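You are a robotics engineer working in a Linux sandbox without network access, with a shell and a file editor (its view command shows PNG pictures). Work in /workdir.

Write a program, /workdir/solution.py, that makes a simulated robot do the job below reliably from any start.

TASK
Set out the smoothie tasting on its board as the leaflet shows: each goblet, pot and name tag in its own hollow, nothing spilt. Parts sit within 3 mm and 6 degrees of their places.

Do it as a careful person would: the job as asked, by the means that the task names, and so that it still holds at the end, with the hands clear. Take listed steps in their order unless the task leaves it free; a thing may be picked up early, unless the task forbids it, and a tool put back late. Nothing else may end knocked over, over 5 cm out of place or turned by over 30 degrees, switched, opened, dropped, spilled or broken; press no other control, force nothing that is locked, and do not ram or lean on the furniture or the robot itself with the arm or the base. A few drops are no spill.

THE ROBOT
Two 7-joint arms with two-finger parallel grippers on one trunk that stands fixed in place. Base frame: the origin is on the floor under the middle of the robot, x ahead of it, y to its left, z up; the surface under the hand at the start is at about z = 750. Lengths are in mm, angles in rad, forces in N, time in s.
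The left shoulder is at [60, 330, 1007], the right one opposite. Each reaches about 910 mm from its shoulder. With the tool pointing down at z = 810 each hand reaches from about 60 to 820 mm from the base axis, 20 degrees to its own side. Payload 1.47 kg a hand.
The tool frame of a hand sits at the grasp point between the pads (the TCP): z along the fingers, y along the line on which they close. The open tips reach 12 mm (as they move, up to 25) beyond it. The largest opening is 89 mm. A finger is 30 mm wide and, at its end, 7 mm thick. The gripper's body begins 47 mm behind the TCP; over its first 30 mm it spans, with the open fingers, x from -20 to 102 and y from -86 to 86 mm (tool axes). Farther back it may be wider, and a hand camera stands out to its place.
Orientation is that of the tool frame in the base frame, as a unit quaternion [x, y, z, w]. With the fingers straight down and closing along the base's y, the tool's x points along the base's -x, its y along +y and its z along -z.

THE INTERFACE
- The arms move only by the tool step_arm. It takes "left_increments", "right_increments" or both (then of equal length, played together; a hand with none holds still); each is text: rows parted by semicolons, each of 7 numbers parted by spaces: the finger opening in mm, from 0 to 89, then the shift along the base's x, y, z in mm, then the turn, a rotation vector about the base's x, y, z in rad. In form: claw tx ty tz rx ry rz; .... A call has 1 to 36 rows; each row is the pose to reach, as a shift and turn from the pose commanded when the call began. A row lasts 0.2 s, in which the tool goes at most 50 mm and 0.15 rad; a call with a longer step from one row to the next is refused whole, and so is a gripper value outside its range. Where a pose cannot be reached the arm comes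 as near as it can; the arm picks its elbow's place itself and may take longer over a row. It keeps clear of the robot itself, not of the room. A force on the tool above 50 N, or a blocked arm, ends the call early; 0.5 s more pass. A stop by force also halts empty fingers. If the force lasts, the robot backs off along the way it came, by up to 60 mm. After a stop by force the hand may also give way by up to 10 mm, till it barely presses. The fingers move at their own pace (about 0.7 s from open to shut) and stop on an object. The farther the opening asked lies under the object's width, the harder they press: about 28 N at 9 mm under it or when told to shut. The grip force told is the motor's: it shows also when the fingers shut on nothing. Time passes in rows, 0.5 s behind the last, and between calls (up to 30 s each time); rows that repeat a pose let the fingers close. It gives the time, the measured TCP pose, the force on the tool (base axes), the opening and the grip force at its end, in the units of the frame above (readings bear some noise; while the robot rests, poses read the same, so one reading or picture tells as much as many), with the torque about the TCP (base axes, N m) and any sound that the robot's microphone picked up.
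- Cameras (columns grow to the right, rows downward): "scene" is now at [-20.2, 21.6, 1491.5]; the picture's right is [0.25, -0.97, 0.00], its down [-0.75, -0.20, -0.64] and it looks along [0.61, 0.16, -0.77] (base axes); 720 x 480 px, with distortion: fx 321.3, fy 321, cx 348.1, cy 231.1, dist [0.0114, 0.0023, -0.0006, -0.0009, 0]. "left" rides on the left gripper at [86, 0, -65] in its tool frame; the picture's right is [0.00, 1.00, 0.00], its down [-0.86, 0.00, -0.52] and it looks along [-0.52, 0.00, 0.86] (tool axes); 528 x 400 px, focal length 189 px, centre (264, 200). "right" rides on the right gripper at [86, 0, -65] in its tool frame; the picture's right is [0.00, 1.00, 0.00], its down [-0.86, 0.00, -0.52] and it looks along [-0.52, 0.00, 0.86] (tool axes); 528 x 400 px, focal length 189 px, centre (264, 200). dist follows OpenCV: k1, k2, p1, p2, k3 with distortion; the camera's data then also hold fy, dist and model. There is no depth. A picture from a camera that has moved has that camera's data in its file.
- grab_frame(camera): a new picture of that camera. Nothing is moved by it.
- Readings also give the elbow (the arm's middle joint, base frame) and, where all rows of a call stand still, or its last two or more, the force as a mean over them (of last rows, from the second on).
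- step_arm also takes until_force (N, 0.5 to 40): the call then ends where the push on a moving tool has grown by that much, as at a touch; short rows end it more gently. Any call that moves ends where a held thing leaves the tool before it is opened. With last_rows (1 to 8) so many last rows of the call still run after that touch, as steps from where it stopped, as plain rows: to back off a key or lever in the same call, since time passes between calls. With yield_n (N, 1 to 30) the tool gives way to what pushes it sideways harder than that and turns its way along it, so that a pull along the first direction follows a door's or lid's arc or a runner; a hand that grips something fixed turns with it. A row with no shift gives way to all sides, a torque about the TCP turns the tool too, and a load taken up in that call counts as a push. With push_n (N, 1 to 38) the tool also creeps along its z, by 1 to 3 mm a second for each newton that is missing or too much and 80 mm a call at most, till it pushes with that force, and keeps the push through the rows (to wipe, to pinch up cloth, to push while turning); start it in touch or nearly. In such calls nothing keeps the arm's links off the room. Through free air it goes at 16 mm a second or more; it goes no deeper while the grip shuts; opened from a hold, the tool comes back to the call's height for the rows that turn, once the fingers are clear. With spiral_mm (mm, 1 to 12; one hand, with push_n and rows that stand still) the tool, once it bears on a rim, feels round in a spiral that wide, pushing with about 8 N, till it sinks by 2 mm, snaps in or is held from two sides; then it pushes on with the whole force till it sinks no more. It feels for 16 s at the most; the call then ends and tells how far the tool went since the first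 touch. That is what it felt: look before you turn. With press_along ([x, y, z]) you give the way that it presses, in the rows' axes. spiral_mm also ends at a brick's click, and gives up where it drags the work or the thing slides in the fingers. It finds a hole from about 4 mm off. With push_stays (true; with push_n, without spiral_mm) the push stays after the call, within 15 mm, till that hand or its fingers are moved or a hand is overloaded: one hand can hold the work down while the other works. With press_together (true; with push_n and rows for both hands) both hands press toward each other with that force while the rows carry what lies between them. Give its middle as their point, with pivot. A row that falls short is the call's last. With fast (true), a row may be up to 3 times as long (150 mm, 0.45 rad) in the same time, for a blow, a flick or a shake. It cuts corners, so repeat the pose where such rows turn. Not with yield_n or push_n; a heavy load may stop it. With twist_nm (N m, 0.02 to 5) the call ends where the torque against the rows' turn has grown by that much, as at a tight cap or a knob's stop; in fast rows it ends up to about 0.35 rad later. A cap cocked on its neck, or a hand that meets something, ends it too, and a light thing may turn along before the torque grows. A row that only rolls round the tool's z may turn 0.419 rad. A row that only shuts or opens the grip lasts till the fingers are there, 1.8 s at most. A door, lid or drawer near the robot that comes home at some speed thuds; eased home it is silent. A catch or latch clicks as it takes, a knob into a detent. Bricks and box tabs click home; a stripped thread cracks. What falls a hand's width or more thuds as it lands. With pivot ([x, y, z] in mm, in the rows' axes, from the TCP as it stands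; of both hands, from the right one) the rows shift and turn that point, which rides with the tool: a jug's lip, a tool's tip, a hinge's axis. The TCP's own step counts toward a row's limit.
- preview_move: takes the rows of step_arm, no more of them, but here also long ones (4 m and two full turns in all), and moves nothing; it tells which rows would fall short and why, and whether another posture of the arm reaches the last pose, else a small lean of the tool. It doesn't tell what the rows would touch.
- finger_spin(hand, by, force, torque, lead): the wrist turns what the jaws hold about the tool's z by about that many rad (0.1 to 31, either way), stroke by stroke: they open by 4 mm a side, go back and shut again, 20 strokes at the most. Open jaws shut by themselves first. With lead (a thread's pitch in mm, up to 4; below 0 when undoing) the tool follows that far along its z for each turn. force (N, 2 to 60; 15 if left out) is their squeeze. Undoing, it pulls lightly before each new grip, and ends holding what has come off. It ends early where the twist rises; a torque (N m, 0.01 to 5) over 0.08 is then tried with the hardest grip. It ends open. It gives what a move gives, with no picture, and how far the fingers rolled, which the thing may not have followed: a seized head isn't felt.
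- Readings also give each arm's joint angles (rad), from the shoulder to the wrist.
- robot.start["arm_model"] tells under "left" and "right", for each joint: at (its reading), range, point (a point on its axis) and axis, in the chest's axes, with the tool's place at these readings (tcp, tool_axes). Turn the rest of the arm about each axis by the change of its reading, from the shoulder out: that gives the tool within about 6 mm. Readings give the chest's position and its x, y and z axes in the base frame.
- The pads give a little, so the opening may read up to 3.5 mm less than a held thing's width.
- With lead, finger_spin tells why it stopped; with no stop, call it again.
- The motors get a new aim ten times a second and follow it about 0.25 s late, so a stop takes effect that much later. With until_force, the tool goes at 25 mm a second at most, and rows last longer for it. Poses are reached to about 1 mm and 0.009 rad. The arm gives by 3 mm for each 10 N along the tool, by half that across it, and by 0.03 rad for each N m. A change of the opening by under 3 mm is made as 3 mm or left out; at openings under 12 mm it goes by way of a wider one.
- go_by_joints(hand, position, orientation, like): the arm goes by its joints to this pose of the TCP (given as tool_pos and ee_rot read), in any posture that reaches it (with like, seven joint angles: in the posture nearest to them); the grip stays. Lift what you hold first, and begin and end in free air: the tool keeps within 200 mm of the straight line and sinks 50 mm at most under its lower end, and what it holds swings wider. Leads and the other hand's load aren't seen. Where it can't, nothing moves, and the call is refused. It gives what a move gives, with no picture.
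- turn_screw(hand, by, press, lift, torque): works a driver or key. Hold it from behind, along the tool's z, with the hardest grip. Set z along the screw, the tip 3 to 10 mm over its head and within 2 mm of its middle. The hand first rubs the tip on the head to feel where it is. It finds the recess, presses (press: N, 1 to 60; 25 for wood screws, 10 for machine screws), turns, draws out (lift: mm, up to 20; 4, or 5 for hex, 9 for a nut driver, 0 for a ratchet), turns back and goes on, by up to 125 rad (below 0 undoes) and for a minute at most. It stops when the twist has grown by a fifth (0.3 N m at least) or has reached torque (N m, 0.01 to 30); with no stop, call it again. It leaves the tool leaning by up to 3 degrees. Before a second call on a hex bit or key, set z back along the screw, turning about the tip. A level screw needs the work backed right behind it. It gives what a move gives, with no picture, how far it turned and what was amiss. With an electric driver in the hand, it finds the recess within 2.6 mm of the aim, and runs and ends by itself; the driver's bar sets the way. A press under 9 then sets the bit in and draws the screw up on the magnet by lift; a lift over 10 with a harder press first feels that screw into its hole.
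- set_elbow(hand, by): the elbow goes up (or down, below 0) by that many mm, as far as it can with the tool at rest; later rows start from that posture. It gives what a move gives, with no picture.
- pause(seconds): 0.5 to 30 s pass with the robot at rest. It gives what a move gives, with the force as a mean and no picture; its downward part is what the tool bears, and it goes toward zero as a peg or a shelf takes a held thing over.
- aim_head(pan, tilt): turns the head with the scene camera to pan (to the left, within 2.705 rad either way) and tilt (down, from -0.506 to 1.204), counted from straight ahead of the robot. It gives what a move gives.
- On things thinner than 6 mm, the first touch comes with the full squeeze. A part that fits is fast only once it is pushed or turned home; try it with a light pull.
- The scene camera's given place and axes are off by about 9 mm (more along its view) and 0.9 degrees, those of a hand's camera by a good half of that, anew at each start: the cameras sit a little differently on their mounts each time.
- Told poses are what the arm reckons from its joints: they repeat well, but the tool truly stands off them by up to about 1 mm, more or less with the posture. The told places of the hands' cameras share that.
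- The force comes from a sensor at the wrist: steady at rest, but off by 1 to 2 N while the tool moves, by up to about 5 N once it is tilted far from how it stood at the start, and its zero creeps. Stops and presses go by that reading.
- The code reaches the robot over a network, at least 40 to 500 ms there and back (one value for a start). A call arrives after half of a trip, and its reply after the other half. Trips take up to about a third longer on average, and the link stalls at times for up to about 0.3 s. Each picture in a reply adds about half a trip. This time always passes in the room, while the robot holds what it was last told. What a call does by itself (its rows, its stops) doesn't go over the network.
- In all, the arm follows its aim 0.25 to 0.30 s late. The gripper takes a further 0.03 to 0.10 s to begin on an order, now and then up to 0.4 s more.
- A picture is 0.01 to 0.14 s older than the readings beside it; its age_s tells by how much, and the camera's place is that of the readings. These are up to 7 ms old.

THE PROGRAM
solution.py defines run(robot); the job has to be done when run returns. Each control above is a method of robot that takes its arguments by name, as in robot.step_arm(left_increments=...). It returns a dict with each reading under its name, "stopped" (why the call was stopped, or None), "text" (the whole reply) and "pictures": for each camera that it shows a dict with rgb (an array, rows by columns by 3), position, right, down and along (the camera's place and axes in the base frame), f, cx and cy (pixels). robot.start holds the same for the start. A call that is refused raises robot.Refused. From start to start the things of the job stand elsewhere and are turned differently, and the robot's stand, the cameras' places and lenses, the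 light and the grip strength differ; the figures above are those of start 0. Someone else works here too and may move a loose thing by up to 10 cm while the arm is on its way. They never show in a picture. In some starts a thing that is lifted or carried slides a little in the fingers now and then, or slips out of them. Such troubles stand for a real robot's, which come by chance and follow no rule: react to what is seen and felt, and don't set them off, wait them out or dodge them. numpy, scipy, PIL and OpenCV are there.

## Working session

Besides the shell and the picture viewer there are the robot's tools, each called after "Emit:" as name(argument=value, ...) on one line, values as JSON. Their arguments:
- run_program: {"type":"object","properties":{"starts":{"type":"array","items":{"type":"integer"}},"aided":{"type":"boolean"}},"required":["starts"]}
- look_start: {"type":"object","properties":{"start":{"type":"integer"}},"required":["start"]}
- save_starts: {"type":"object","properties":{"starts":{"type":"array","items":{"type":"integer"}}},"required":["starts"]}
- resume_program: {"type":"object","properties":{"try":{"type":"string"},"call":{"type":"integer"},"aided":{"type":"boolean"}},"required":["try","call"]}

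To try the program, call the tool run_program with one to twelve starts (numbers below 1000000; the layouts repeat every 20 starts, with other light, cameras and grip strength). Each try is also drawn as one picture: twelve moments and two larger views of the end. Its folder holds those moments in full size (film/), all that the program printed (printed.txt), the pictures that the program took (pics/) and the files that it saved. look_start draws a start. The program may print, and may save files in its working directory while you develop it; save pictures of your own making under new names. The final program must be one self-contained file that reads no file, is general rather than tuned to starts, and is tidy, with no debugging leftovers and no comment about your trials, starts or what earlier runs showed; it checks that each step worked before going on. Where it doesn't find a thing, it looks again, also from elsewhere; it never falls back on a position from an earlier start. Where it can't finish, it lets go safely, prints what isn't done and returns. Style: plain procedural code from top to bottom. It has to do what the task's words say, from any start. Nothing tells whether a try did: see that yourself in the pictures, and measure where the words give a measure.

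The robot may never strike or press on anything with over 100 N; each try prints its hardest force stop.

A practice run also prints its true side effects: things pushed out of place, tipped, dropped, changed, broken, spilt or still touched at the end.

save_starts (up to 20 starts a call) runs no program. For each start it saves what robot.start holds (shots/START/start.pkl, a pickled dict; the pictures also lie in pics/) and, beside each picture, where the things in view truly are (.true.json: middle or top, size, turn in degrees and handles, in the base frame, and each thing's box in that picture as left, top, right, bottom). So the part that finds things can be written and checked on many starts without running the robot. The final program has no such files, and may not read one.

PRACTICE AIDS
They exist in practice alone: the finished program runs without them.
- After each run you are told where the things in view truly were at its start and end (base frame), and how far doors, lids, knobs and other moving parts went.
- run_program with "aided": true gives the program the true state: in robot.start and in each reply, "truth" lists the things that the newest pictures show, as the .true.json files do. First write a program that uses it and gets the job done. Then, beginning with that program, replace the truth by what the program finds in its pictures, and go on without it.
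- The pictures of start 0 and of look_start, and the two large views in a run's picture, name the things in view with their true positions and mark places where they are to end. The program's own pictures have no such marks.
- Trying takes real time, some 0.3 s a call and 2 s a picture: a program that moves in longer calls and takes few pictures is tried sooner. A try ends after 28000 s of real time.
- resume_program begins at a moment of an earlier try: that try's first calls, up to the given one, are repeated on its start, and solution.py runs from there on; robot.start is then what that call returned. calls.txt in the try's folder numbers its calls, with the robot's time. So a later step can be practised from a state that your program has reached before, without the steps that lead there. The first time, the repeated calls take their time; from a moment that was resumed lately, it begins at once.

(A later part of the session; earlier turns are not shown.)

```bash
cd /workdir; ls; wc -l core.py; sed -n 1,420p core.py
```

```text
aided.py
aided2.py
an.sh
bias.py
cal1.py
cal2.py
cal3.py
cam.py
cases.pkl
core.py
core_v1.py
core_v2.py
core_v3.py
core_v4.py
cs.py
cv_.py
data.py
ed.py
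ev.py
ev0.pkl
ev1.pkl
ev2.pkl
ev4.pkl
ev7.pkl
fe.pkl
fe.py
gate.py
last.py
mk.py
mm.py
mont.py
mot.py
mounts.pkl
mounts2.pkl
off.py
pics
reach.py
rh.pkl
rh.py
rp.pkl
rp.py
runs
sb.py
sf.py
shots
show.py
sl.py
sm.py
sol_keep.py
solution.py
st.py
start0
t1.py
t10.py
t11.py
t2.py
t3.py
t4.py
t5.py
t6.py
t7.py
t8.py
t9.py
tail.py
tb.pkl
tb.py
tr.py
v1.py
v2.py
vis.py
wb.py
x1.py
yw.py
802 core.py
"""Set out the smoothie tasting: goblets, then pots, then name tags, each in its own hollow.

Lengths are in mm and angles in degrees. A pose is a 4 x 4 matrix in the base frame. A part's
origin is the middle of its foot, the board's the middle of its top. A part is (kind, colour).
"""
from itertools import product
from types import SimpleNamespace

import cv2
import numpy as np
from scipy.ndimage import gaussian_filter1d
from scipy.optimize import least_squares
from scipy.spatial.transform import Rotation

# The leaflet's layout on the board, in the leaflet's order: a row per kind, a column per colour.
ROWS = {'goblet': 50, 'pot': -16, 'tag': -64}
COLUMNS = {'red': 105, 'blue': 35, 'green': -35, 'yellow': -105}
PARTS = list(product(ROWS, COLUMNS))

# Heights of the surfaces, and the board's measures.
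TRAY_FLOOR = 754
BOARD_TOP = 773
HOLLOW_DEPTH = 10
BOARD_HALF = np.array([85, 145])

# The parts' measures.
HEIGHT = {'goblet': 105, 'pot': 30, 'tag': 44}
WIDTH = {'goblet': 51, 'pot': 41.5, 'tag': 46}

# How a part is held: pads and finger tips above its foot, the hand's turn toward its own side,
# and the level of the foot on the way.
PAD_HEIGHT = {'goblet': 63, 'pot': 30, 'tag': 32}
TIP_HEIGHT = {'goblet': 52, 'pot': 14, 'tag': 21}
FACING = {'goblet': 82.5, 'pot': 7.5, 'tag': 0}
CARRY_LEVEL = {'goblet': 886, 'pot': 822, 'tag': 825}

# The robot.
SIDE = {'left': 1, 'right': -1}
UPPER_ARM, FOREARM, SHOULDER_OFFSET, WRIST_TO_TCP = 297.7, 351.2, 76, 246.5
EASY_STRETCH, FULL_STRETCH = 630, 644
TIP_REACH = 23
TRAVEL_LEVEL = 950

# The merit that a sighting needs: in the open, and where the part is expected and partly hidden.
FIRM_MERIT, FAIR_MERIT = 0.95, 0.65

UP = np.array([0.0, 0.0, 1.0])


# ---------------------------------------------------------------- poses

def frame(position, turn=(0, 0, 0)):
    """A pose from a position and a rotation vector."""
    pose = np.eye(4)
    pose[:3, :3] = Rotation.from_rotvec(turn, degrees=True).as_matrix()
    pose[:3, 3] = position
    return pose


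def pointing_down(position, yaw=0, lean=0):
    """A tool pose with the fingers down; the hand faces along yaw and its tips lean that way."""
    return frame(position, yaw * UP) @ frame(0, (0, 180 - lean, 0))


def shifted(pose, shift):
    return frame(shift) @ pose


def at_level(pose, level):
    return shifted(pose, (level - pose[2, 3]) * UP)


def varied(pose, change, pivot=0):
    """The pose shifted by change[:3] and turned by change[3:], about a point on its own z."""
    return pose @ frame(change[:3] + pivot * UP, change[3:]) @ frame(-pivot * UP)


def yaw_of(pose):
    return np.degrees(np.arctan2(-pose[0, 1], pose[1, 1]))


def turn_between(start, end):
    return Rotation.from_matrix(end[:3, :3] @ start[:3, :3].T).as_rotvec(degrees=True)


def apart(one, other):
    """The horizontal distance between two poses."""
    return np.linalg.norm(one[:2, 3] - other[:2, 3])


def into(pose, points):
    """Points of the base frame in the pose's own frame."""
    return (points - pose[:3, 3]) @ pose[:3, :3]


# ---------------------------------------------------------------- pictures

def make_view(picture, mount=np.zeros(6)):
    """A picture, deepened if it is burnt out, with its camera's pose as corrected by the mount."""
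    axes = Rotation.from_matrix(np.array([picture['right'], picture['down'], picture['along']]).T)
    gamma = 1 + 5 * (picture['rgb'][..., 1] > 250).mean()
    return SimpleNamespace(
        rgb=(255 * (picture['rgb'] / 255) ** gamma).astype(np.float32),
        pose=varied(frame(picture['position'], axes.as_rotvec(degrees=True)), mount),
        focal=np.array([picture['f'], picture.get('fy', picture['f'])]),
        centre=np.array([picture['cx'], picture['cy']]) - 0.5,
        dist=picture.get('dist'))


def project(view, points):
    local = into(view.pose, points)
    flat = np.clip(local[..., :2] / np.maximum(local[..., 2:], 1e-3), -5, 5)
    if view.dist is not None:
        k1, k2, p1, p2, k3 = view.dist
        r2 = (flat ** 2).sum(-1, keepdims=True)
        flat = flat * (1 + k1 * r2 + k2 * r2 ** 2 + k3 * r2 ** 3 + 2 * flat @ [[p2], [p1]]) + r2 * [p2, p1]
    return flat * view.focal + view.centre


def in_picture(view, pixels):
    return ((pixels > 4) & (pixels < np.array(view.rgb.shape[1::-1]) - 5)).all(-1)


def sample(view, pixels):
    pixels = pixels.astype(np.float32)
    return cv2.remap(view.rgb, pixels[..., 0], pixels[..., 1], cv2.INTER_CUBIC,
                     borderMode=cv2.BORDER_REPLICATE).clip(0, 255)


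def tint(rgb, colour, floor=0.0):
    """How strongly each pixel shows the colour."""
    r, g, b = np.moveaxis(rgb, -1, 0)
    if colour == 'wood':
        return (g - b / 4) / 255
    if colour == 'red':
        lead = np.minimum(r - b, r - 2 * g + b)
    elif colour == 'blue':
        lead = b - r - 2 * np.maximum(0, g - b)
    elif colour == 'green':
        lead = 1.5 * np.minimum(g - r + 10, g - b)
    else:
        lead = g - b - np.maximum((r - g) / 2, 2 * (g - r))
    return np.clip(lead / (np.maximum(np.maximum(r, g), b) + 45), floor, 0.6)


# ---------------------------------------------------------------- rough search by colour

def pattern(kind, x, y):
    """A thing seen from above, as layers of (height, where its colour is, where it is not)."""
    r = np.hypot(x, y)
    if kind == 'goblet':
        return [(102, abs(r - 21.5) < 2, (abs(r - 29) < 2) | (abs(r - 13) < 2)),
                (2, abs(r - 17) < 4, abs(r - 29) < 3)]
    if kind == 'pot':
        return [(29, abs(r - 20) < 1.5, (abs(r - 27) < 2) | (r < 11))]
    if kind == 'tag':
        outside = np.maximum(abs(x) - 3, abs(y) - 23)
        sides, around = (outside < 0) & (abs(y) > 19), abs(outside - 6) < 2.5
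        label = (abs(x) < 3) & ((abs(y) < 16) | (abs(abs(y) - 28) < 3))
        return 2 * [(43, outside < 0, around)] + [(28, sides, label)]
    outside = np.maximum(abs(x) - BOARD_HALF[0], abs(y) - BOARD_HALF[1])
    slots = np.min([np.maximum(abs(x - ROWS['tag']) - 4, abs(y - column) - 24) for column in COLUMNS.values()], 0)
    return [(0, abs(outside + 6) < 5, abs(outside - 8) < 7), (0, abs(slots - 6) < 3, slots < 0)]


def search(views, thing, around, reach, yaws=(0,), count=1):
    """The best matches of an upright thing within reach of a point, at that point's level: (score, pose)."""
    kind, colour = thing
    cell, half = (3, 180) if kind == 'board' else (2, 36)
    ky, kx = np.meshgrid(*[np.arange(-half, half + 1, cell)] * 2)
    dy, dx = np.meshgrid(*[np.arange(-half - reach, half + reach + 1, cell)] * 2)
    grid = np.stack([dx, dy, 0 * dx], -1) + around
    layers = []
    for height, _, _ in pattern(kind, kx, ky):
        pixels = [project(view, grid + height * UP) for view in views]
        seen = np.array([in_picture(view, p) for view, p in zip(views, pixels)])
        tints = np.array([tint(sample(view, p), colour) for view, p in zip(views, pixels)])
        layers.append(((tints * seen).sum(0) / np.maximum(seen.sum(0), 1)).astype(np.float32))
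    scores = []
    for yaw in yaws:
        c, s = np.cos(np.radians(yaw)), np.sin(np.radians(yaw))
        kernels = [on / on.sum() - off / off.sum() for _, on, off in pattern(kind, c * kx + s * ky, c * ky - s * kx)]
        scores.append(np.mean([cv2.filter2D(layer, -1, kernel) for layer, kernel in zip(layers, kernels)], 0))
    score = np.where(np.hypot(dx, dy) <= reach, np.max(scores, 0), -1)
    matches = []
    for _ in range(count):
        peak = np.unravel_index(score.argmax(), score.shape)
        matches.append((score[peak], frame(grid[peak], yaws[np.argmax([s[peak] for s in scores])] * UP)))
        score[np.hypot(dx - dx[peak], dy - dy[peak]) < 8] = -1
    return matches


# ---------------------------------------------------------------- exact fit by edges

def arc(radius, height, first, last, side=1):
    """Outline points on a level circle, each as (point, direction away from the colour, tangent)."""
    angles = np.radians(np.arange(first, last + 1, 10))
    out = np.stack([np.cos(angles), np.sin(angles), 0 * angles], 1)
    return np.stack([radius * out + height * UP, side * out, np.cross(UP, out)], 1)


def line(start, end, out):
    """Outline points on a straight edge, in the form that arc gives."""
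    length = np.linalg.norm(np.subtract(end, start))
    return np.array([[point, out, np.subtract(end, start) / length]
                     for point in np.linspace(start, end, int(length / 3) + 1)])


def outline(kind, eye):
    """The edges of a thing's colour that show from the eye, both in the thing's own frame."""
    near = np.degrees(np.arctan2(eye[1], eye[0]))
    far = near + 180
    if kind == 'goblet':
        edges = [arc(22.3, 104.6, far - 85, far + 85), arc(22.3, 100.9, near - 75, near + 75),
                 arc(19.6, 104.6, near - 65, near + 65, -1), arc(19.6, 100.9, far - 55, far + 55, -1),
                 arc(22.1, 0, near - 80, near + 80),
                 arc(22.1, 2.5, near + 90, near + 120), arc(22.1, 2.5, near - 120, near - 90)]
    elif kind == 'pot':
        edges = [arc(20.8, 30, far - 120, far + 120), arc(18.4, 30, near - 70, near + 70, -1),
                 arc(15.7, 0, near - 60, near + 60)]
    elif kind == 'tag':
        x = 3 * np.sign(eye[0])
        edges = [line([-x, -20, 43.9], [-x, 20, 43.9], UP), line([x, -20, 0.8], [x, 20, 0.8], -UP),
                 line([x, -17, 41], [x, 17, 41], -UP), line([x, -17, 15], [x, 17, 15], UP)]
        for s in (-1, 1):
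            edges += [line([x, 22.65 * s, 12], [x, 22.65 * s, 42], [0, s, 0]),
                      line([x, 20 * s, 17], [x, 20 * s, 38], [0, -s, 0])]
    else:
        x, y = BOARD_HALF
        edges = [line([x * s, 10 - y, 0], [x * s, y - 10, 0], [s, 0, 0]) for s in (-1, 1)]
        edges += [line([10 - x, y * s, 0], [x - 10, y * s, 0], [0, s, 0]) for s in (-1, 1)]
    return np.concatenate(edges)


def placed(shape, pose):
    """An outline in the base frame."""
    turned = shape @ pose[:3, :3].T
    turned[:, 0] += pose[:3, 3]
    return turned


def find_edges(view, shape, colour, window):
    """For each outline point the edge within `window` pixels across it: (pixels, normals, found)."""
    pixels = project(view, shape[:, 0])
    along = project(view, shape[:, 0] + 0.1 * shape[:, 2]) - pixels
    along /= np.linalg.norm(along, axis=1, keepdims=True) + 1e-9
    normals = along[:, ::-1] * [1, -1]
    outward = project(view, shape[:, 0] + 0.1 * shape[:, 1]) - pixels
    normals *= np.sign((outward * normals).sum(1, keepdims=True))
    steps = np.arange(-window - 3, window + 3.1, 0.5)
    across = pixels[:, None] + steps[:, None] * normals[:, None]
    profile = np.mean([sample(view, across + k * along[:, None]) for k in (-1, 0, 1)], 0)
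    steps = steps[6:-6]
    slope = np.linalg.norm(gaussian_filter1d(profile, 1.2, axis=1, order=1), axis=2)[:, 6:-6]
    light = profile.max(2)
    if colour == 'wood':  # any edge counts but that of a dark finger
        slope *= np.minimum(light[:, :-12], light[:, 12:]) > 0.25 * light.max(1, keepdims=True)
    else:  # an edge counts where the colour ends
        shade = tint(profile, colour, -0.2)
        fading = -gaussian_filter1d(shade * (light + 45), 1.2, axis=1, order=1)[:, 6:-6]
        slope = np.sqrt(slope * fading.clip(0)) * np.clip((shade[:, 3:-9] - shade[:, 9:-3]) / 0.12, 0, 1)
    peak = (slope * np.exp(-0.5 * (steps / window) ** 2))[:, 1:-1].argmax(1) + 1
    before, at, after = np.take_along_axis(slope, peak[:, None] + [-1, 0, 1], 1).T
    shift = steps[peak] + 0.25 * np.clip((after - before) / np.maximum(2 * at - before - after, 1e-6), -2, 2)
    found = (at > 2.5) & (at >= 0.95 * np.maximum(before, after)) & in_picture(view, pixels)
    return pixels + shift[:, None] * normals, normals, found


def adjust(model, spread, colour, windows):
    """Fit the changes that model() turns into (view, outline) pairs; spread is their expected size.

    Returns the changes and the quality: the share of the outline that lies on an edge.
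    """
    def misses(change):
        return np.concatenate([((project(view, shape[:, 0]) - pixels) * normals).sum(1)[found]
                               for (view, shape), (pixels, normals, found) in zip(model(change), edges)])

    def costs(change):
        miss, scale = misses(change), 0.2 + 0.15 * window
        return np.r_[np.sign(miss) * scale * np.sqrt(np.log1p((miss / scale) ** 2)), change / spread]

    change = np.zeros(len(spread))
    for window in windows:
        edges = [find_edges(view, shape, colour, window) for view, shape in model(change)]
        change = least_squares(costs, change, x_scale=spread, ftol=1e-3).x
    shown = sum(in_picture(view, project(view, shape[:, 0])).sum() for view, shape in model(change))
    return change, (abs(misses(change)) < 1).sum() / max(shown, 40)


def fit(view, thing, pose, spread, windows, sunk=False):
    """A thing's pose, refined in one view, and the fit's quality. A sunk thing's foot is hidden."""
    kind, colour = thing
    shape = outline(kind, into(pose, view.pose[:3, 3]))
    if sunk:
        shape = shape[shape[:, 0, 2] > HOLLOW_DEPTH]
    pivot = PAD_HEIGHT.get(kind, 0)
    change, quality = adjust(lambda change: [(view, placed(shape, varied(pose, change, pivot)))],
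                             np.array(spread, float), colour, windows)
    return varied(pose, change, pivot), quality


def fit_mount(pictures, mount, board):
    """Refine guesses of a camera's mount and of the board's pose by several pictures: (mount, pose, quality)."""
    views = [make_view(picture, mount) for picture in pictures]
    told = [view.pose @ np.linalg.inv(frame(mount[:3], mount[3:])) for view in views]
    _, board = search(views, ('board', 'wood'), board[:3, 3], 60, yaw_of(board) + np.arange(-6, 7, 2))[0]
    shape = outline('board', UP)

    def model(change):
        for view, pose in zip(views, told):
            view.pose = varied(pose, mount + change[:6])
        edges = placed(shape, varied(board, change[6:]))
        return [(view, edges) for view in views]

    spread = np.array([8, 8, 8, 1, 1, 1, 20, 20, 0.7, 0.02, 0.02, 5])
    change, quality = adjust(model, spread, 'wood', (10, 7, 4, 2, 2))
    return mount + change[:6], varied(board, change[6:]), quality


# ---------------------------------------------------------------- what stands where

def look(job):
    return make_view(job.robot.grab_frame(camera=job.hand)['pictures'][job.hand], job.mounts[job.hand])


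def hollow(job, part):
    """The pose of a part that sits in its place."""
    return job.board @ frame([ROWS[part[0]], COLUMNS[part[1]], -HOLLOW_DEPTH])


def is_seated(job, part, pose):
    goal = hollow(job, part)
    turned = part[0] == 'tag' and abs(yaw_of(pose) - yaw_of(goal)) > 6
    return apart(pose, goal) < 4 and pose[2, 3] < goal[2, 3] + 4.5 and not turned


def floor_under(job, kind, pose):
    """The level at which a part of this kind would stand at this spot."""
    if any(apart(pose, hollow(job, (kind, colour))) < 25 for colour in COLUMNS):
        return BOARD_TOP - HOLLOW_DEPTH
    return BOARD_TOP if (abs(into(job.board, pose[:3, 3])[:2]) < BOARD_HALF).all() else TRAY_FLOOR


def track_board(job, view, anew=False):
    """Refine the board's pose; a view of all of it may also seek it anew. Tells whether it was seen."""
    thing, spread = ('board', 'wood'), [2, 2, 0.7, 0.02, 0.02, 0.5]
    board, quality = fit(view, thing, job.board, spread, (4, 2, 2))
    if anew and quality < 0.6:
        for _, guess in search([view], thing, job.board[:3, 3], 120, yaw_of(job.board) + np.arange(-30, 31, 2), 3):
            other, better = fit(view, thing, guess, spread, (8, 4, 2, 2))
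            if better > max(quality, 0.7):
                board, quality = other, better
    if quality > 0.3:
        job.board = board
    return quality > 0.3


def has_double(job, view, part, pose):
    """Tells whether another part of the same colour lies on the line of sight to this pose."""
    eye = view.pose[:3, 3]
    sight = pose[:3, 3] + HEIGHT[part[0]] * UP - eye
    for (kind, colour), where in job.parts.items():
        if colour == part[1] and kind != part[0]:
            axis = where[:3, 3] + np.linspace(0, HEIGHT[kind], 6)[:, None] * UP - eye
            if np.linalg.norm(np.cross(axis, sight), axis=1).min() < 28 * np.linalg.norm(sight):
                return True
    return False


def best_sighting(job, view, part, around, reach):
    """The likeliest place of an upright part within reach of a pose: (merit, pose)."""
    kind = part[0]
    yaws = np.arange(-45, 46, 15) if kind == 'tag' else (0,)
    spread = [5, 5, 0.7, 0.05, 0.05, 8 if kind == 'tag' else 0.01]
    floors = [TRAY_FLOOR]
    if apart(around, job.board) < reach + 170:
        floors += [BOARD_TOP - HOLLOW_DEPTH, BOARD_TOP]
    best, best_merit = None, 0
    for floor in floors:
        for score, guess in search([view], part, at_level(around, floor)[:3, 3], reach, yaws, 5):
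            if score > 0.05 and best_merit < 1.35 and floor_under(job, kind, guess) == floor:
                sunk = kind == 'tag' or floor == BOARD_TOP - HOLLOW_DEPTH
                pose, quality = fit(view, part, guess, spread, (4, 3, 2), sunk)
                merit = quality + 2 * min(score, 0.3) - 0.3 * has_double(job, view, part, pose)
                if merit > best_merit:
                    best, best_merit = frame(pose[:3, 3], yaw_of(pose) * UP), merit
    return best_merit, best


def locate(job, view, part, around, reach, least=FIRM_MERIT):
    """Note where a part stands if a sighting of it has enough merit. Tells whether one has."""
    merit, pose = best_sighting(job, view, part, around, reach)
    if merit > least:
        job.parts[part] = pose
    return merit > least


def scan(job, wanted):
    """Look down from the hand, update the wanted parts and list those that were seen."""
    view = look(job)
    if apart(tool(job), job.board) < 200:
        track_board(job, view)
    return [part for part in wanted
            if (locate(job, view, part, job.parts[part], 130) if part in job.parts
                else locate(job, view, part, tool(job), 260))]


def find_held(job, view, part, sunk=False):
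    """The pose of the part in the fingers, where it may have slid or swung; None if it is not seen."""
    expected = tool(job) @ np.linalg.inv(job.grip)
    spread = [3, 3, 3, 3, 3, 2 if part[0] == 'tag' else 0.01]
    fits = [fit(view, part, expected, spread, (5, 3, 2), sunk)]
    if fits[0][1] < 0.8:
        changes = [(0, 0, 6, 0, 0, 0), (0, 0, -6, 0, 0, 0), (0, 0, -12, 0, 0, 0), (0, 0, 0, 0, 8, 0), (0, 0, 0, 0, -8, 0)]
        for change in np.array(changes, float):
            guess = varied(expected, change, PAD_HEIGHT[part[0]])
            pose, quality = fit(view, part, guess, spread, (8, 5, 3, 2), sunk)
            fits.append((pose, quality - 0.05))
    pose, quality = max(fits, key=lambda f: f[1])
    return pose if quality > 0.3 else None
```

```bash
cd /workdir; sed -n 421,900p core.py
```

```text
# ---------------------------------------------------------------- moving an arm

def tool(job):
    turn = Rotation.from_quat(job.reading[job.hand + '_ee_rot']).as_rotvec(degrees=True)
    return frame(job.reading[job.hand + '_tool_pos'], turn)


def wrist(hand, pose):
    """The wrist's middle as seen from the shoulder."""
    return pose[:3, 3] - WRIST_TO_TCP * pose[:3, 2] - [60, 330 * SIDE[hand], 1007]


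def stretch(hand, pose):
    """How far upper arm and forearm must span for a tool pose."""
    span = wrist(hand, pose)
    along = span @ pose[:3, 2]
    return np.hypot(np.linalg.norm(span - along * pose[:3, 2]) - SHOULDER_OFFSET, along)


def wrist_roll(hand, pose):
    """How far the last joint stands from its stop for a tool pose."""
    x, y, _ = wrist(hand, pose)
    return (SIDE[hand] * (yaw_of(pose) - np.degrees(np.arctan2(y, x))) + 90) % 360 - 90


def within_reach(hand, pose):
    """The pose, drawn toward the shoulder as far as needed."""
    inward = wrist(hand, pose) * [-1, -1, 0]
    while stretch(hand, pose) > EASY_STRETCH:
        pose = shifted(pose, 0.01 * inward)
    return pose


def elbow_up(hand, pose):
    """Rough joint angles (rad) for a tool pose, with the elbow straight above the arm's line."""
    x, y, z = wrist(hand, pose)
    out = np.hypot(x, y) - SHOULDER_OFFSET
    span = min(np.hypot(out, z), UPPER_ARM + FOREARM - 1)
    at_shoulder = np.arccos((UPPER_ARM ** 2 + span ** 2 - FOREARM ** 2) / (2 * UPPER_ARM * span))
    at_elbow = np.arccos((UPPER_ARM ** 2 + FOREARM ** 2 - span ** 2) / (2 * UPPER_ARM * FOREARM))
    shoulder = np.pi / 2 - np.arctan2(z, out) - at_shoulder - 0.177
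    elbow = np.pi - at_elbow + 0.4
    roll = np.clip(np.radians(wrist_roll(hand, pose) - 180), -3, 3)
    return [float(a) for a in (-SIDE[hand] * np.arctan2(y, x), shoulder, 0, elbow, 0, np.pi - shoulder - elbow, roll)]


def step(job, shifts, turns, **options):
    """Play rows on the working hand. Tells whether they ran to their end."""
    rows = '; '.join(' '.join('%.4f' % value for value in (job.opening, *shift, *np.radians(turn)))
                     for shift, turn in zip(shifts, turns))
    try:
        job.reading = job.robot.step_arm(**{job.hand + '_increments': rows}, **options)
    except job.robot.Refused:
        return False
    return not job.reading['stopped']


def glide(job, *poses, speed=200):
    """Move the tool through the poses, starting and ending softly so that nothing slops over."""
    start = tool(job)
    corners = np.array([pose[:3, 3] - start[:3, 3] for pose in (start, *poses)])
    marks = np.r_[0, np.cumsum(np.linalg.norm(np.diff(corners, axis=0), axis=1) + 1e-6)]
    turn = turn_between(start, poses[-1])
    count = int(np.clip(np.ceil(max(8 * marks[-1] / speed, np.linalg.norm(turn) / 5)), 2, 36))
    shares = (1 - np.cos(np.pi * np.arange(1, count + 1) / count)) / 2
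    shifts = np.stack([np.interp(shares * marks[-1], marks, axis) for axis in corners.T], 1)
    return step(job, shifts, shares[:, None] * turn)


def rise(job, level):
    """Move the tool straight up to a level, gently if the fingers are shut on something."""
    return tool(job)[2, 3] > level - 2 or glide(job, at_level(tool(job), level), speed=180 if job.opening else 90)


def feel_down(job, depth, stride):
    """Lower the tool until it touches something. Tells whether it did."""
    shifts = -np.linspace(0, depth, int(np.clip(np.ceil(depth / stride), 1, 36)) + 1)[1:, None] * UP
    return not step(job, shifts, 0 * shifts, until_force=3)


def set_fingers(job, opening):
    job.opening = opening
    step(job, np.zeros((2, 3)), np.zeros((2, 3)))


def swing(job, pose):
    """Take the empty hand high above the table to a pose, and its arm into an easy posture."""
    rise(job, TRAVEL_LEVEL)
    try:
        job.reading = job.robot.go_by_joints(hand=job.hand, position=pose[:3, 3].tolist(), like=elbow_up(job.hand, pose),
                                             orientation=Rotation.from_matrix(pose[:3, :3]).as_quat().tolist())
    except job.robot.Refused:
        glide(job, pose)


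def park(job):
    swing(job, pointing_down([300, 430 * SIDE[job.hand], 1000], 50 * SIDE[job.hand]))


def visit(job, hand, pose):
    """Bring a hand, wide open, as near to a high pose as it reaches; the other hand makes way."""
    if hand != job.hand:
        park(job)
        job.hand = hand
    rise(job, TRAVEL_LEVEL)
    job.opening = 89
    swing(job, within_reach(hand, pose))
    if job.reading[hand + '_width'] < 85:
        set_fingers(job, 89)


# ---------------------------------------------------------------- getting ready

def calibrate(job, hand):
    """Learn how a hand's camera sits, and where the board lies, from three views of it."""
    for ahead, least in ((0, 0.8), (-40, 0.65)):
        spots = [(-10, 950, 90 * SIDE[hand], 0), (-30, 900, 0, -15), (20, 870, 0, 10)]
        poses = [pointing_down([job.board[0, 3] + ahead + dx, job.board[1, 3], z], yaw, lean) for dx, z, yaw, lean in spots]
        visit(job, hand, poses[0])
        pictures = []
        for pose in poses:
            glide(job, within_reach(hand, pose), speed=250)
            pictures.append(job.robot.grab_frame(camera=hand)['pictures'][hand])
        guesses = [np.r_[shift, 0, 0, 0] for shift in [(0, 0, 0), *product((-6, 6), (-6, 6), (-10, 10))]]
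        mount, board, quality = max((fit_mount(pictures, guess, job.board) for guess in guesses), key=lambda f: f[2])
        if quality > least:
            job.mounts[hand], job.board = mount, board
            return True
    return False


def survey(job, hand, ahead=20, aside=270):
    """Look over the table on a hand's side of the board for the parts that are not yet found."""
    pose = pointing_down([job.board[0, 3] + ahead, job.board[1, 3] + SIDE[hand] * aside, 975])
    yaw = SIDE[hand] * max(0, 20 - wrist_roll(hand, pose))
    visit(job, hand, pointing_down(pose[:3, 3], yaw))
    scan(job, [part for part in PARTS if part not in job.parts])


def get_ready(job):
    """Find the board from the head, then calibrate each hand on it and survey that hand's side."""
    for job.hand in ('left', 'right'):
        park(job)
    for pan in (None, 0.0, 0.5, -0.5):
        if pan is not None:
            job.reading = job.robot.aim_head(pan=pan, tilt=0.9)
        view = make_view(job.robot.grab_frame(camera='scene')['pictures']['scene'])
        score, job.board = search([view], ('board', 'wood'), [500, 0, BOARD_TOP], 450, np.arange(-44, 45, 4))[0]
        for hand in ('right', 'left'):
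            if score > 0.08 and hand not in job.mounts and calibrate(job, hand):
                survey(job, hand)
        if len(job.mounts) == 2:
            return True
        park(job)
    return False


def hunt(job, part):
    """Look for a missing part from one place after another. Tells whether it was found."""
    hands = sorted(SIDE, key=lambda hand: hand != job.hand)
    for spots in ([(20, 270), (120, 330)], [(-90, 270), (0, 0), (60, 150), (20, 450)]):
        for hand, (ahead, aside) in product(hands, spots):
            if part not in job.parts:
                survey(job, hand, ahead, aside)
        hands.reverse()
    return part in job.parts


# ---------------------------------------------------------------- picking a part

def skin(kind, pose):
    """Points on a standing part's outside."""
    angles = np.radians(np.arange(0, 360, 15))
    ring = np.stack([np.cos(angles), np.sin(angles), 0 * angles], 1) * WIDTH[kind] / 2
    if kind == 'tag':
        ring[:, 0] = 3 * np.sign(ring[:, 0])
    points = np.concatenate([ring + height * UP for height in np.linspace(10, HEIGHT[kind], 6)])
    return points @ pose[:3, :3].T + pose[:3, 3]


def clearance(pose, opening, points):
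    """The least distance from the points to the pads, the knuckles and the body of a hand."""
    local = into(pose, points)
    boxes = [([0, 0, 2], [15, opening / 2 + 10, 22]), ([0, 0, -34], [18, opening / 2 + 22, 14]), ([41, 0, -97], [61, 86, 50])]
    gaps = np.array([abs(local - middle) - half for middle, half in boxes])
    return (np.linalg.norm(np.maximum(gaps, 0), axis=2) + np.minimum(gaps.max(2), 0)).min(initial=100)


def plan_grasp(job, part):
    """The hand, the grip (the tool in the part's frame), the part's yaw and the opening that suit best.

    A round part has no yaw of its own; it is given the one from which the hand can best take it.
    """
    kind = part[0]
    source, goal = job.parts[part], hollow(job, part)
    others = np.concatenate([np.empty((0, 3))] + [skin(p[0], pose) for p, pose in job.parts.items() if p != part])
    yaws = [yaw_of(source)] if kind == 'tag' else np.arange(-90, 91, 15)
    plans = []
    for hand, lean, yaw in product(SIDE, range(0, 26, 5), yaws):
        tip = (TIP_HEIGHT[kind] + 15 * np.sin(np.radians(lean))) * UP
        grip = pointing_down(tip, FACING[kind] * SIDE[hand], lean) @ frame(-TIP_REACH * UP)
        ends = [frame(source[:3, 3], yaw * UP), goal]
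        pick = ends[0] @ grip
        strain = max(max(stretch(hand, end @ grip) - EASY_STRETCH,
                         stretch(hand, at_level(end, CARRY_LEVEL[kind]) @ grip) - FULL_STRETCH) for end in ends)
        roll = wrist_roll(hand, pick)
        cost = lean + abs(yaw) / 5 + 2 * (hand != job.hand) + 5 * max(0, strain) + 2 * max(0, 3 - roll, roll - 180)
        if cost < 300:
            for spare in (20, 12):
                gap = clearance(pick, WIDTH[kind] + spare, others)
                if gap > -2:
                    plans.append((cost + max(0, 10 - gap) ** 2 + (20 - spare), hand, grip, yaw, WIDTH[kind] + spare))
    if not plans:
        return None
    _, hand, grip, yaw, opening = min(plans, key=lambda plan: plan[0])
    return SimpleNamespace(hand=hand, grip=grip, yaw=yaw, opening=opening)


def grasp_pose(job, part, plan):
    yaw = yaw_of(job.parts[part]) if part[0] == 'tag' else plan.yaw
    return frame(job.parts[part][:3, 3], yaw * UP) @ plan.grip


def stayed(job, part, tolerance, least):
    """Look at a part again. Tells whether it stands where it was last seen."""
    before = job.parts[part]
    return locate(job, look(job), part, before, 30, least) and apart(before, job.parts[part]) < tolerance


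def is_holding(job, part):
    return abs(job.reading[job.hand + '_width'] - WIDTH[part[0]]) < 3.5


def is_empty(job):
    """Let the fingers finish closing. Tells whether they met nothing."""
    set_fingers(job, 0)
    return job.reading[job.hand + '_width'] < 5


def pick(job, part, plan):
    """Close the fingers on a part, looking at every stage. Tells whether they hold it."""
    drop = HEIGHT[part[0]] - TIP_HEIGHT[part[0]] + 22
    job.opening = plan.opening
    for tolerance in (6, 1):
        hover = shifted(grasp_pose(job, part, plan), drop * UP)
        if not (glide(job, hover) and stayed(job, part, tolerance, FIRM_MERIT)):
            return False
    touched = feel_down(job, tool(job)[2, 3] - grasp_pose(job, part, plan)[2, 3], 5)
    if touched or not stayed(job, part, 3.5, FAIR_MERIT):
        return False
    set_fingers(job, 0)
    if not is_holding(job, part):
        set_fingers(job, plan.opening)
        return False
    pose = grasp_pose(job, part, plan) @ np.linalg.inv(plan.grip)
    centred = shifted(pose, -into(tool(job), pose[:3, 3] + PAD_HEIGHT[part[0]] * UP)[1] * tool(job)[:3, 1])
    job.grip = np.linalg.inv(centred) @ tool(job)
    return True


# ---------------------------------------------------------------- placing a part

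def carry(job, part, goal):
    """Lift the held part and take it above a goal; pots and tags pass in front of the goblets."""
    level = CARRY_LEVEL[part[0]]
    if not (rise(job, level + job.grip[2, 3]) and is_holding(job, part)):
        return False
    here, there = tool(job), at_level(goal, level) @ job.grip
    near, far = sorted([here, there], key=lambda pose: pose[0, 3])
    corner = here if part[0] == 'goblet' else frame([near[0, 3], far[1, 3], there[2, 3]])
    return glide(job, corner, there) and is_holding(job, part)


def line_up(job, part, nudge):
    """Bring the held part upright just above its hollow, by what one picture shows of both."""
    for slack in (1, 1, 1, 2, 2, 3, 4):
        view = look(job)
        pose = find_held(job, view, part)
        if pose is None or not track_board(job, view):
            return False
        job.grip = np.linalg.inv(pose) @ tool(job)
        goal = hollow(job, part) @ frame([*nudge, HOLLOW_DEPTH + 10])
        miss, turn = apart(pose, goal), np.linalg.norm(turn_between(pose, goal))
        if miss < 0.6 * slack and turn < 1.5 * slack and pose[2, 3] < goal[2, 3] + 6:
            return True
        if miss > 15 and not carry(job, part, goal):
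            return False
        target = goal @ job.grip
        if not (glide(job, at_level(target, max(target[2, 3], tool(job)[2, 3])), target, speed=120) and is_holding(job, part)):
            return False
    return False


def insert(job, part):
    """Lower the held part into its hollow. If it lands on the rim, lift it and try a little aside."""
    for nudge in [(0, 0), (0, 0), (-1.5, 0), (1.5, 0), (0, -1.5), (0, 1.5), (-3, 0), (3, 0)]:
        if not line_up(job, part, nudge):
            return False
        above, home = tool(job)[2, 3], (hollow(job, part) @ job.grip)[2, 3]
        if feel_down(job, above - home + 5, 2) and tool(job)[2, 3] < home + 3:
            pose = find_held(job, look(job), part, sunk=True)
            if pose is None or pose[2, 3] < hollow(job, part)[2, 3] + 5:
                return True
        if not (rise(job, above + 2) and is_holding(job, part)):
            return False
    return False


def let_go(job, part):
    """Open the fingers a little and draw them straight up, clear of the part."""
    set_fingers(job, WIDTH[part[0]] + 10)
    rise(job, tool(job)[2, 3] + HEIGHT[part[0]] - TIP_HEIGHT[part[0]] + 22)


def put_back(job, part, source):
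    """Set a part that could not be placed down where it was taken from."""
    carry(job, part, source)
    if not is_empty(job):
        glide(job, shifted(source, 25 * UP) @ job.grip, speed=120)
        feel_down(job, 35, 2)
    let_go(job, part)


# ---------------------------------------------------------------- the job

def inspect(job):
    """Look over the whole board; a part that is not seen in its hollow no longer counts as done."""
    visit(job, job.hand, pointing_down(job.board[:3, 3] + [-40, 0, 200], 0, 15))
    view = look(job)
    track_board(job, view, anew=True)
    for part in list(job.done):
        job.parts[part] = hollow(job, part)
        if not (locate(job, view, part, job.parts[part], 12, FAIR_MERIT) and is_seated(job, part, job.parts[part])):
            job.done.remove(part)


def set_out(job, part):
    """Find a part, take it and seat it, starting over when a step fails."""
    for _ in range(6):
        plan = part not in job.done and hunt(job, part) and plan_grasp(job, part)
        if not plan:
            return
        above = at_level(grasp_pose(job, part, plan), max(TRAVEL_LEVEL, job.parts[part][2, 3] + HEIGHT[part[0]] + 115))
        visit(job, plan.hand, shifted(above, above[:3, 0] * [30, 30, 0]))
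        nearby = [p for p in PARTS if p == part or p not in job.done and apart(job.parts.get(p, above), above) < 220]
        if part not in scan(job, nearby):
            del job.parts[part]
            continue
        if is_seated(job, part, job.parts[part]):
            job.done.add(part)
            return
        plan = plan_grasp(job, part)
        if plan is None or plan.hand != job.hand or not pick(job, part, plan):
            continue
        source = tool(job) @ np.linalg.inv(job.grip)
        if carry(job, part, hollow(job, part)) and insert(job, part):
            let_go(job, part)
            job.parts[part] = hollow(job, part)
            if stayed(job, part, 4, FAIR_MERIT) and is_seated(job, part, job.parts[part]):
                job.done.add(part)
        elif not is_empty(job):
            put_back(job, part, source)
            inspect(job)


def run(robot):
    job = SimpleNamespace(robot=robot, reading=robot.start, hand='left', opening=89, grip=None,
                          mounts={}, board=None, parts={}, done=set())
    if not get_ready(job):
        print('Not done: the tasting board was not found, so nothing was set out.')
        return
    for kind in ROWS:
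        for colour in 2 * list(COLUMNS):  # a part that is hemmed in gets its turn after its neighbours
            set_out(job, (kind, colour))
    inspect(job)
    for part in PARTS:
        set_out(job, part)
    park(job)
    missing = ['the %s %s' % (colour, kind) for kind, colour in PARTS if (kind, colour) not in job.done]
    print('Not done: ' + ', '.join(missing) + '.' if missing else 'The tasting is set out.')
```

```bash
cd /workdir; cat off.py; echo ------; cat rh.py; echo ------; cat x1.py; echo -----; cat tail.py; echo -----; cat an.sh; echo ----; cat ed.py; cat last.py
```

```text
import sys,json,glob,cv2,numpy as np,pickle
from core import *
from types import SimpleNamespace as NS
def pic(d,n):
    f=glob.glob(f'runs/{d}/pics/{n:03d}_*.png')[0]; j=json.load(open(f[:-3]+'json')); j['rgb']=cv2.imread(f)[...,::-1].copy(); return j
CAM=np.eye(4); a=np.radians(31.0)
L=pickle.load(open('runs/021_start217/log.pkl','rb'))
from show import toolof,draw,mont
l=[l for l in L if l['hand']=='right'][5]; CAM=np.linalg.inv(toolof(l))@make_view(l['pic']).pose
def toolp(p): return make_view(p).pose@np.linalg.inv(CAM)
def rd(T): return {'right_tool_pos':T[:3,3],'right_ee_rot':Rotation.from_matrix(T[:3,:3]).as_quat()}
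d='020_start217'
guesses = [np.r_[shift, 0, 0, 0] for shift in [(0, 0, 0), *product((-6, 6), (-6, 6), (-10, 10))]]
mount,board,q=max((fit_mount([pic(d,n) for n in (7,10,12)],g,frame([496,69,773])) for g in guesses),key=lambda f:f[2])
if __name__=='__main__':
    print(mount.round(1),board[:3,3].round(1),q)
    part=('pot','red'); g0=np.linalg.inv(frame([574,-259,754]))@toolp(pic(d,147))
    job=NS(hand='right',board=board,grip=g0); ims=[]
    for n in (152,154,157,159,162,164,166,168,172,174,177,180,183,185,193,208,210):
        p=pic(d,n); T=toolp(p); job.reading=rd(T); v=make_view(p,mount); pose=find_held(job,v,part); track_board(job,v)
        job.grip=np.linalg.inv(pose)@T; nom=T@np.linalg.inv(g0)
        print(n,'board',(job.board[:3,3]-[496,69,773]).round(1),'nominal',(nom[:3,3]-[480,174,763]).round(1),'fit-nom',(pose[:3,3]-nom[:3,3]).round(1),turn_between(nom,pose).round(1),'q',round(fit(v,part,pose,[3,3,3,3,3,.01],(2,))[1],2))
        if n in(152,154,157,159,174,210): ims+= [draw(v,part,pose,4,50),draw(v,part,nom,4,50)]
    mont(ims,'pics/b.png',4)
------
import os,pickle,sys,glob,numpy as np,importlib
from multiprocessing import Pool
import x1 as C
from types import SimpleNamespace as NS
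from show import toolof,tpose
_fit=C.fit; Q=[]
def fit(*a,**k):
    r=_fit(*a,**k); Q.append(r); return r
C.fit=fit
def one(f):
    out=[]; run=f.split('/')[1]
    for l in pickle.load(open(f,'rb')):
        top=l['stack'][-1] if l['stack'] else ''
        if top not in os.environ.get('TOP','line_up').split(',') or l['part'][0] not in sys.argv[1]: continue
        k=l['part']; b=l['truth']['tasting board']; be=l['board'][:3,3]-[*b['centre'][:2],773]
        if abs(be).max()>5: be*=0
        job=NS(hand=l['hand'],reading=l['reading'],grip=l['grip']); Q.clear()
        p=C.find_held(job,C.make_view(l['pic'],l['mount']),k,top=='insert')
        q=max(x[1] for x in Q)
        e=(p@[0,0,C.HEIGHT[k[0]]/2,1])[:3]-l['truth'][k]['centre']-be if p is not None else np.full(3,99.)
        out.append((q,e,run,l['n'],k,p))
    return out
if __name__=='__main__':
    fs=sorted(sum([glob.glob(f'runs/{a}/log.pkl') for a in sys.argv[2:]],[]))
    with Pool(2) as p: R=sum(p.map(one,fs,1),[])
    pickle.dump(R,open('rh.pkl','wb'))
    for k in C.PARTS:
        X=sorted([r for r in R if r[4]==k],key=lambda r:r[0])
        if not X: continue
        E=np.array([r[1] for r in X if r[5] is not None]); w=max(X,key=lambda r:np.linalg.norm(r[1])%99)
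        print(*k,len(X),'q %.2f(%s:%d)'%(X[0][0],X[0][2][9:],X[0][3]),np.percentile([r[0] for r in X],[5,50]).round(2),'bias',E.mean(0).round(1),'sd',E.std(0).round(2),'worst',w[1].round(1),'%s:%d q%.2f'%(w[2][9:],w[3],w[0]))
------
import os
_src=open('core.py').read()
for a,b in eval(os.environ.get('V','[]')):
    assert a in _src,a
    _src=_src.replace(a,b)
exec(_src)
-----


# ======== practice logging
import pickle, time, traceback
_CN = {'date': 'red', 'sesame': 'blue', 'mango': 'green', 'berry': 'yellow'}
_S = dict(n=0, T={}, LOG=[], clock=0, stack=[], job=None, fits=[])
_OUT = open('out.txt', 'w')
def _p(*a): print('%d t%.0f' % (_S['n'], _S['clock']), *a, file=_OUT, flush=True)
def _key(n):
    if 'goblet' in n and 'tray' not in n: return ('goblet', n.split('-')[0])
    if n.endswith('pot'): return ('pot', _CN[n.split()[0]])
    if n.endswith('tag'): return ('tag', _CN[n.split()[0]])
    return n
def _r(a, d=1): return np.round(np.asarray(a, float), d).tolist()
class _Proxy:
    def __init__(s, r): s.r = r; s.start = r.start; s.Refused = r.Refused
    def __getattr__(s, f):
        def call(**k):
            _S['n'] += 1
            try: r = getattr(s.r, f)(**k)
            except s.Refused as e: _p('!! REFUSED', f, e); raise
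            _S['clock'] = r.get('clock', _S['clock'])
            for t in r.get('truth', []):
                o = _S['T'].get(_key(t['name']))
                if o and 'carry' not in _S['stack'] and 'insert' not in _S['stack'] and 'put_back' not in _S['stack'] and (np.abs(np.subtract(o['centre'], t['centre'])).max() > 2 or abs(o['tilt'] - t['tilt']) > 3):
                    _p('!! MOVED', t['name'], o['centre'], '->', t['centre'], t['yaw'], t['tilt'], _S['stack'])
                _S['T'][_key(t['name'])] = t
            if r.get('stopped') and not ('insert' in _S['stack'] and 'as much as was asked' in r['stopped']): _p('!! STOP', _S['stack'], r['stopped'][:150])
            if f == 'grab_frame':
                j = _S['job']; pic = r['pictures'][k['camera']]
                _S['LOG'].append(dict(n=_S['n'], stack=list(_S['stack']), part=_S.get('part'), hand=k['camera'], pic=pic, truth=dict(_S['T']), mount=j.mounts.get(k['camera']), board=j.board, grip=j.grip, parts=dict(j.parts), reading={a: b for a, b in j.reading.items() if a not in ('pictures', 'truth', 'text')}))
            return r
        return call
def _wrap(name, after=None):
    f = globals()[name]
    def g(job, *a, **k):
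        _S['job'] = job; _S['stack'].append(name)
        if name == 'set_out': _S['part'] = a[0]
        if name in ('locate', 'find_held'): _S['fits'] = []
        r = f(job, *a, **k)
        _S['stack'].pop()
        if after: after(job, r, *a, **k)
        return r
    globals()[name] = g
_fit = fit
def fit(*a, **k):
    r = _fit(*a, **k); _S['fits'].append(round(float(r[1]), 2)); return r
def _err(part, pose):
    t = _S['T'].get(part)
    return t and _r((pose @ [0, 0, HEIGHT[part[0]] / 2, 1])[:3] - t['centre'])
def _loc(job, r, view, part, *a, **k):
    e = _err(part, job.parts[part]) if r else None
    bad = not r or (e and np.abs(e[:2]).max() > 3)
    if part == _S.get('part') or (r and bad): _p('!!' if bad else '  ', 'locate', _S['stack'][1:], part, r, e, _S['fits'])
def _held(job, r, view, part, sunk=False):
    if r is None: _p('!! held not seen', part, _S['fits'][-6:]); return
    t, b = _S['T'].get(part), _S['T'].get('tasting board')
    _p('   held', 'sunk' if sunk else '', 'rel hollow', _r(r[:3, 3] - hollow(job, part)[:3, 3]), 'turn', _r(turn_between(hollow(job, part), r)), 'err', t and _r(np.array(_err(part, r)) - job.board[:3, 3] + [*b['centre'][:2], 773]), t and t['tilt'], 'q', max(_S['fits']), 'w', job.reading[job.hand + '_width'], 'F', job.reading[job.hand + '_force'])
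def _done(job, r, part):
    r = part in job.done
    if r and part in _S.setdefault('told', set()): return
    if r: _S['told'].add(part)
    t, b = _S['T'].get(part), _S['T'].get('tasting board')
    e = t and _r(np.array([*t['centre'][:2], t['foot_top_z'][0]]) - (frame([*b['centre'][:2], 773], (b['yaw'] + 90) * UP) @ [ROWS[part[0]], COLUMNS[part[1]], -10, 1])[:3])
    _p('== ' + ('ok' if r else '!! FAILED'), part, e, t and (t['tilt'], t['yaw']))
_wrap('locate', _loc); _wrap('find_held', _held); _wrap('set_out', _done)
_wrap('plan_grasp', lambda job, r, part: _p('   plan', r and (r.hand, round(float(r.yaw)), round(np.degrees(np.arccos(min(1, -r.grip[2, 2])))), r.opening)))
_wrap('calibrate', lambda job, r, h: _p('   cal' if r else '!! cal', h, r and _r(job.mounts[h]), _r(job.board[:3, 3])))
_wrap('survey', lambda job, r, *a: _p('   survey', a, len(job.parts)))
_wrap('track_board', lambda job, r, v, **k: (not r or _S['fits'][-1] < .45) and _p('!! board', r, _S['fits'][-4:]))
for _n in ('pick', 'carry', 'insert', 'line_up'):
    _wrap(_n, lambda job, r, *a, _n=_n: r or _p('!! failed', _n, job.reading[job.hand + '_width']))
_wrap('put_back', lambda *a: _p('!! put back')); _wrap('let_go'); _wrap('stayed'); _wrap('scan')
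_wrap('get_ready')
def _insp(job, r):
    _S['told'] = set(job.done); _p('   inspect' if len(job.done) == 12 else '!! inspect', [p for p in PARTS if p not in job.done], round(float(max([apart(job.parts[p], hollow(job, p)) for p in job.done] + [0])), 1))
_wrap('inspect', _insp)
_bs = best_sighting
def best_sighting(*a):
    r = _bs(*a); _S['fits'] = [round(float(r[0]), 2)]; return r
_fd = feel_down
def feel_down(job, d, s):
    z = tool(job)[2, 3]; r = _fd(job, d, s)
    if 'insert' in _S['stack']:
        left = tool(job)[2, 3] - (z - d + 5); _p('  ' if r and left < 3 else '!!', 'touch', r, 'above home %.1f' % left, job.reading[job.hand + '_force'])
    return r
_run = run
def run(robot):
    t0 = time.process_time()
    try: _run(_Proxy(robot))
    except Exception: _p('!! CRASH', traceback.format_exc()); raise
    finally: _p('cpu', time.process_time() - t0); pickle.dump(_S['LOG'], open('log.pkl', 'wb'))
-----
grep '!!' runs/$1*/out.txt | sed 's/runs.0.._start//; s/.out.txt//' | grep -v "locate \[.*True \[-\?[0-4]\.., -\?[0-4]\.., " | cut -c1-190
grep -h 'inspect' runs/$1*/out.txt | awk '{printf "%s ",$NF}'; echo
----
s=open('core.py').read()
def rep(a,b):
    global s
    assert s.count(a)==1,(s.count(a),a)
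    s=s.replace(a,b)
def save():
    open('core.py','w').write(s); open('solution.py','w').write(s+open('tail.py').read())
import glob,sys,cv2,numpy as np
ims=[]
for d in sorted(glob.glob('runs/%s_*'%sys.argv[1])):
    f=sorted(glob.glob(d+'/pics/*.png'))[-1]
    im=cv2.imread(f)[::-1,::-1][60:360].copy(); cv2.putText(im,d[-3:],(5,20),0,.7,(255,0,255),2); ims.append(im)
while len(ims)%3: ims.append(0*ims[0])
cv2.imwrite('pics/b.png',np.vstack([np.hstack(ims[i:i+3]) for i in range(0,len(ims),3)]))
```

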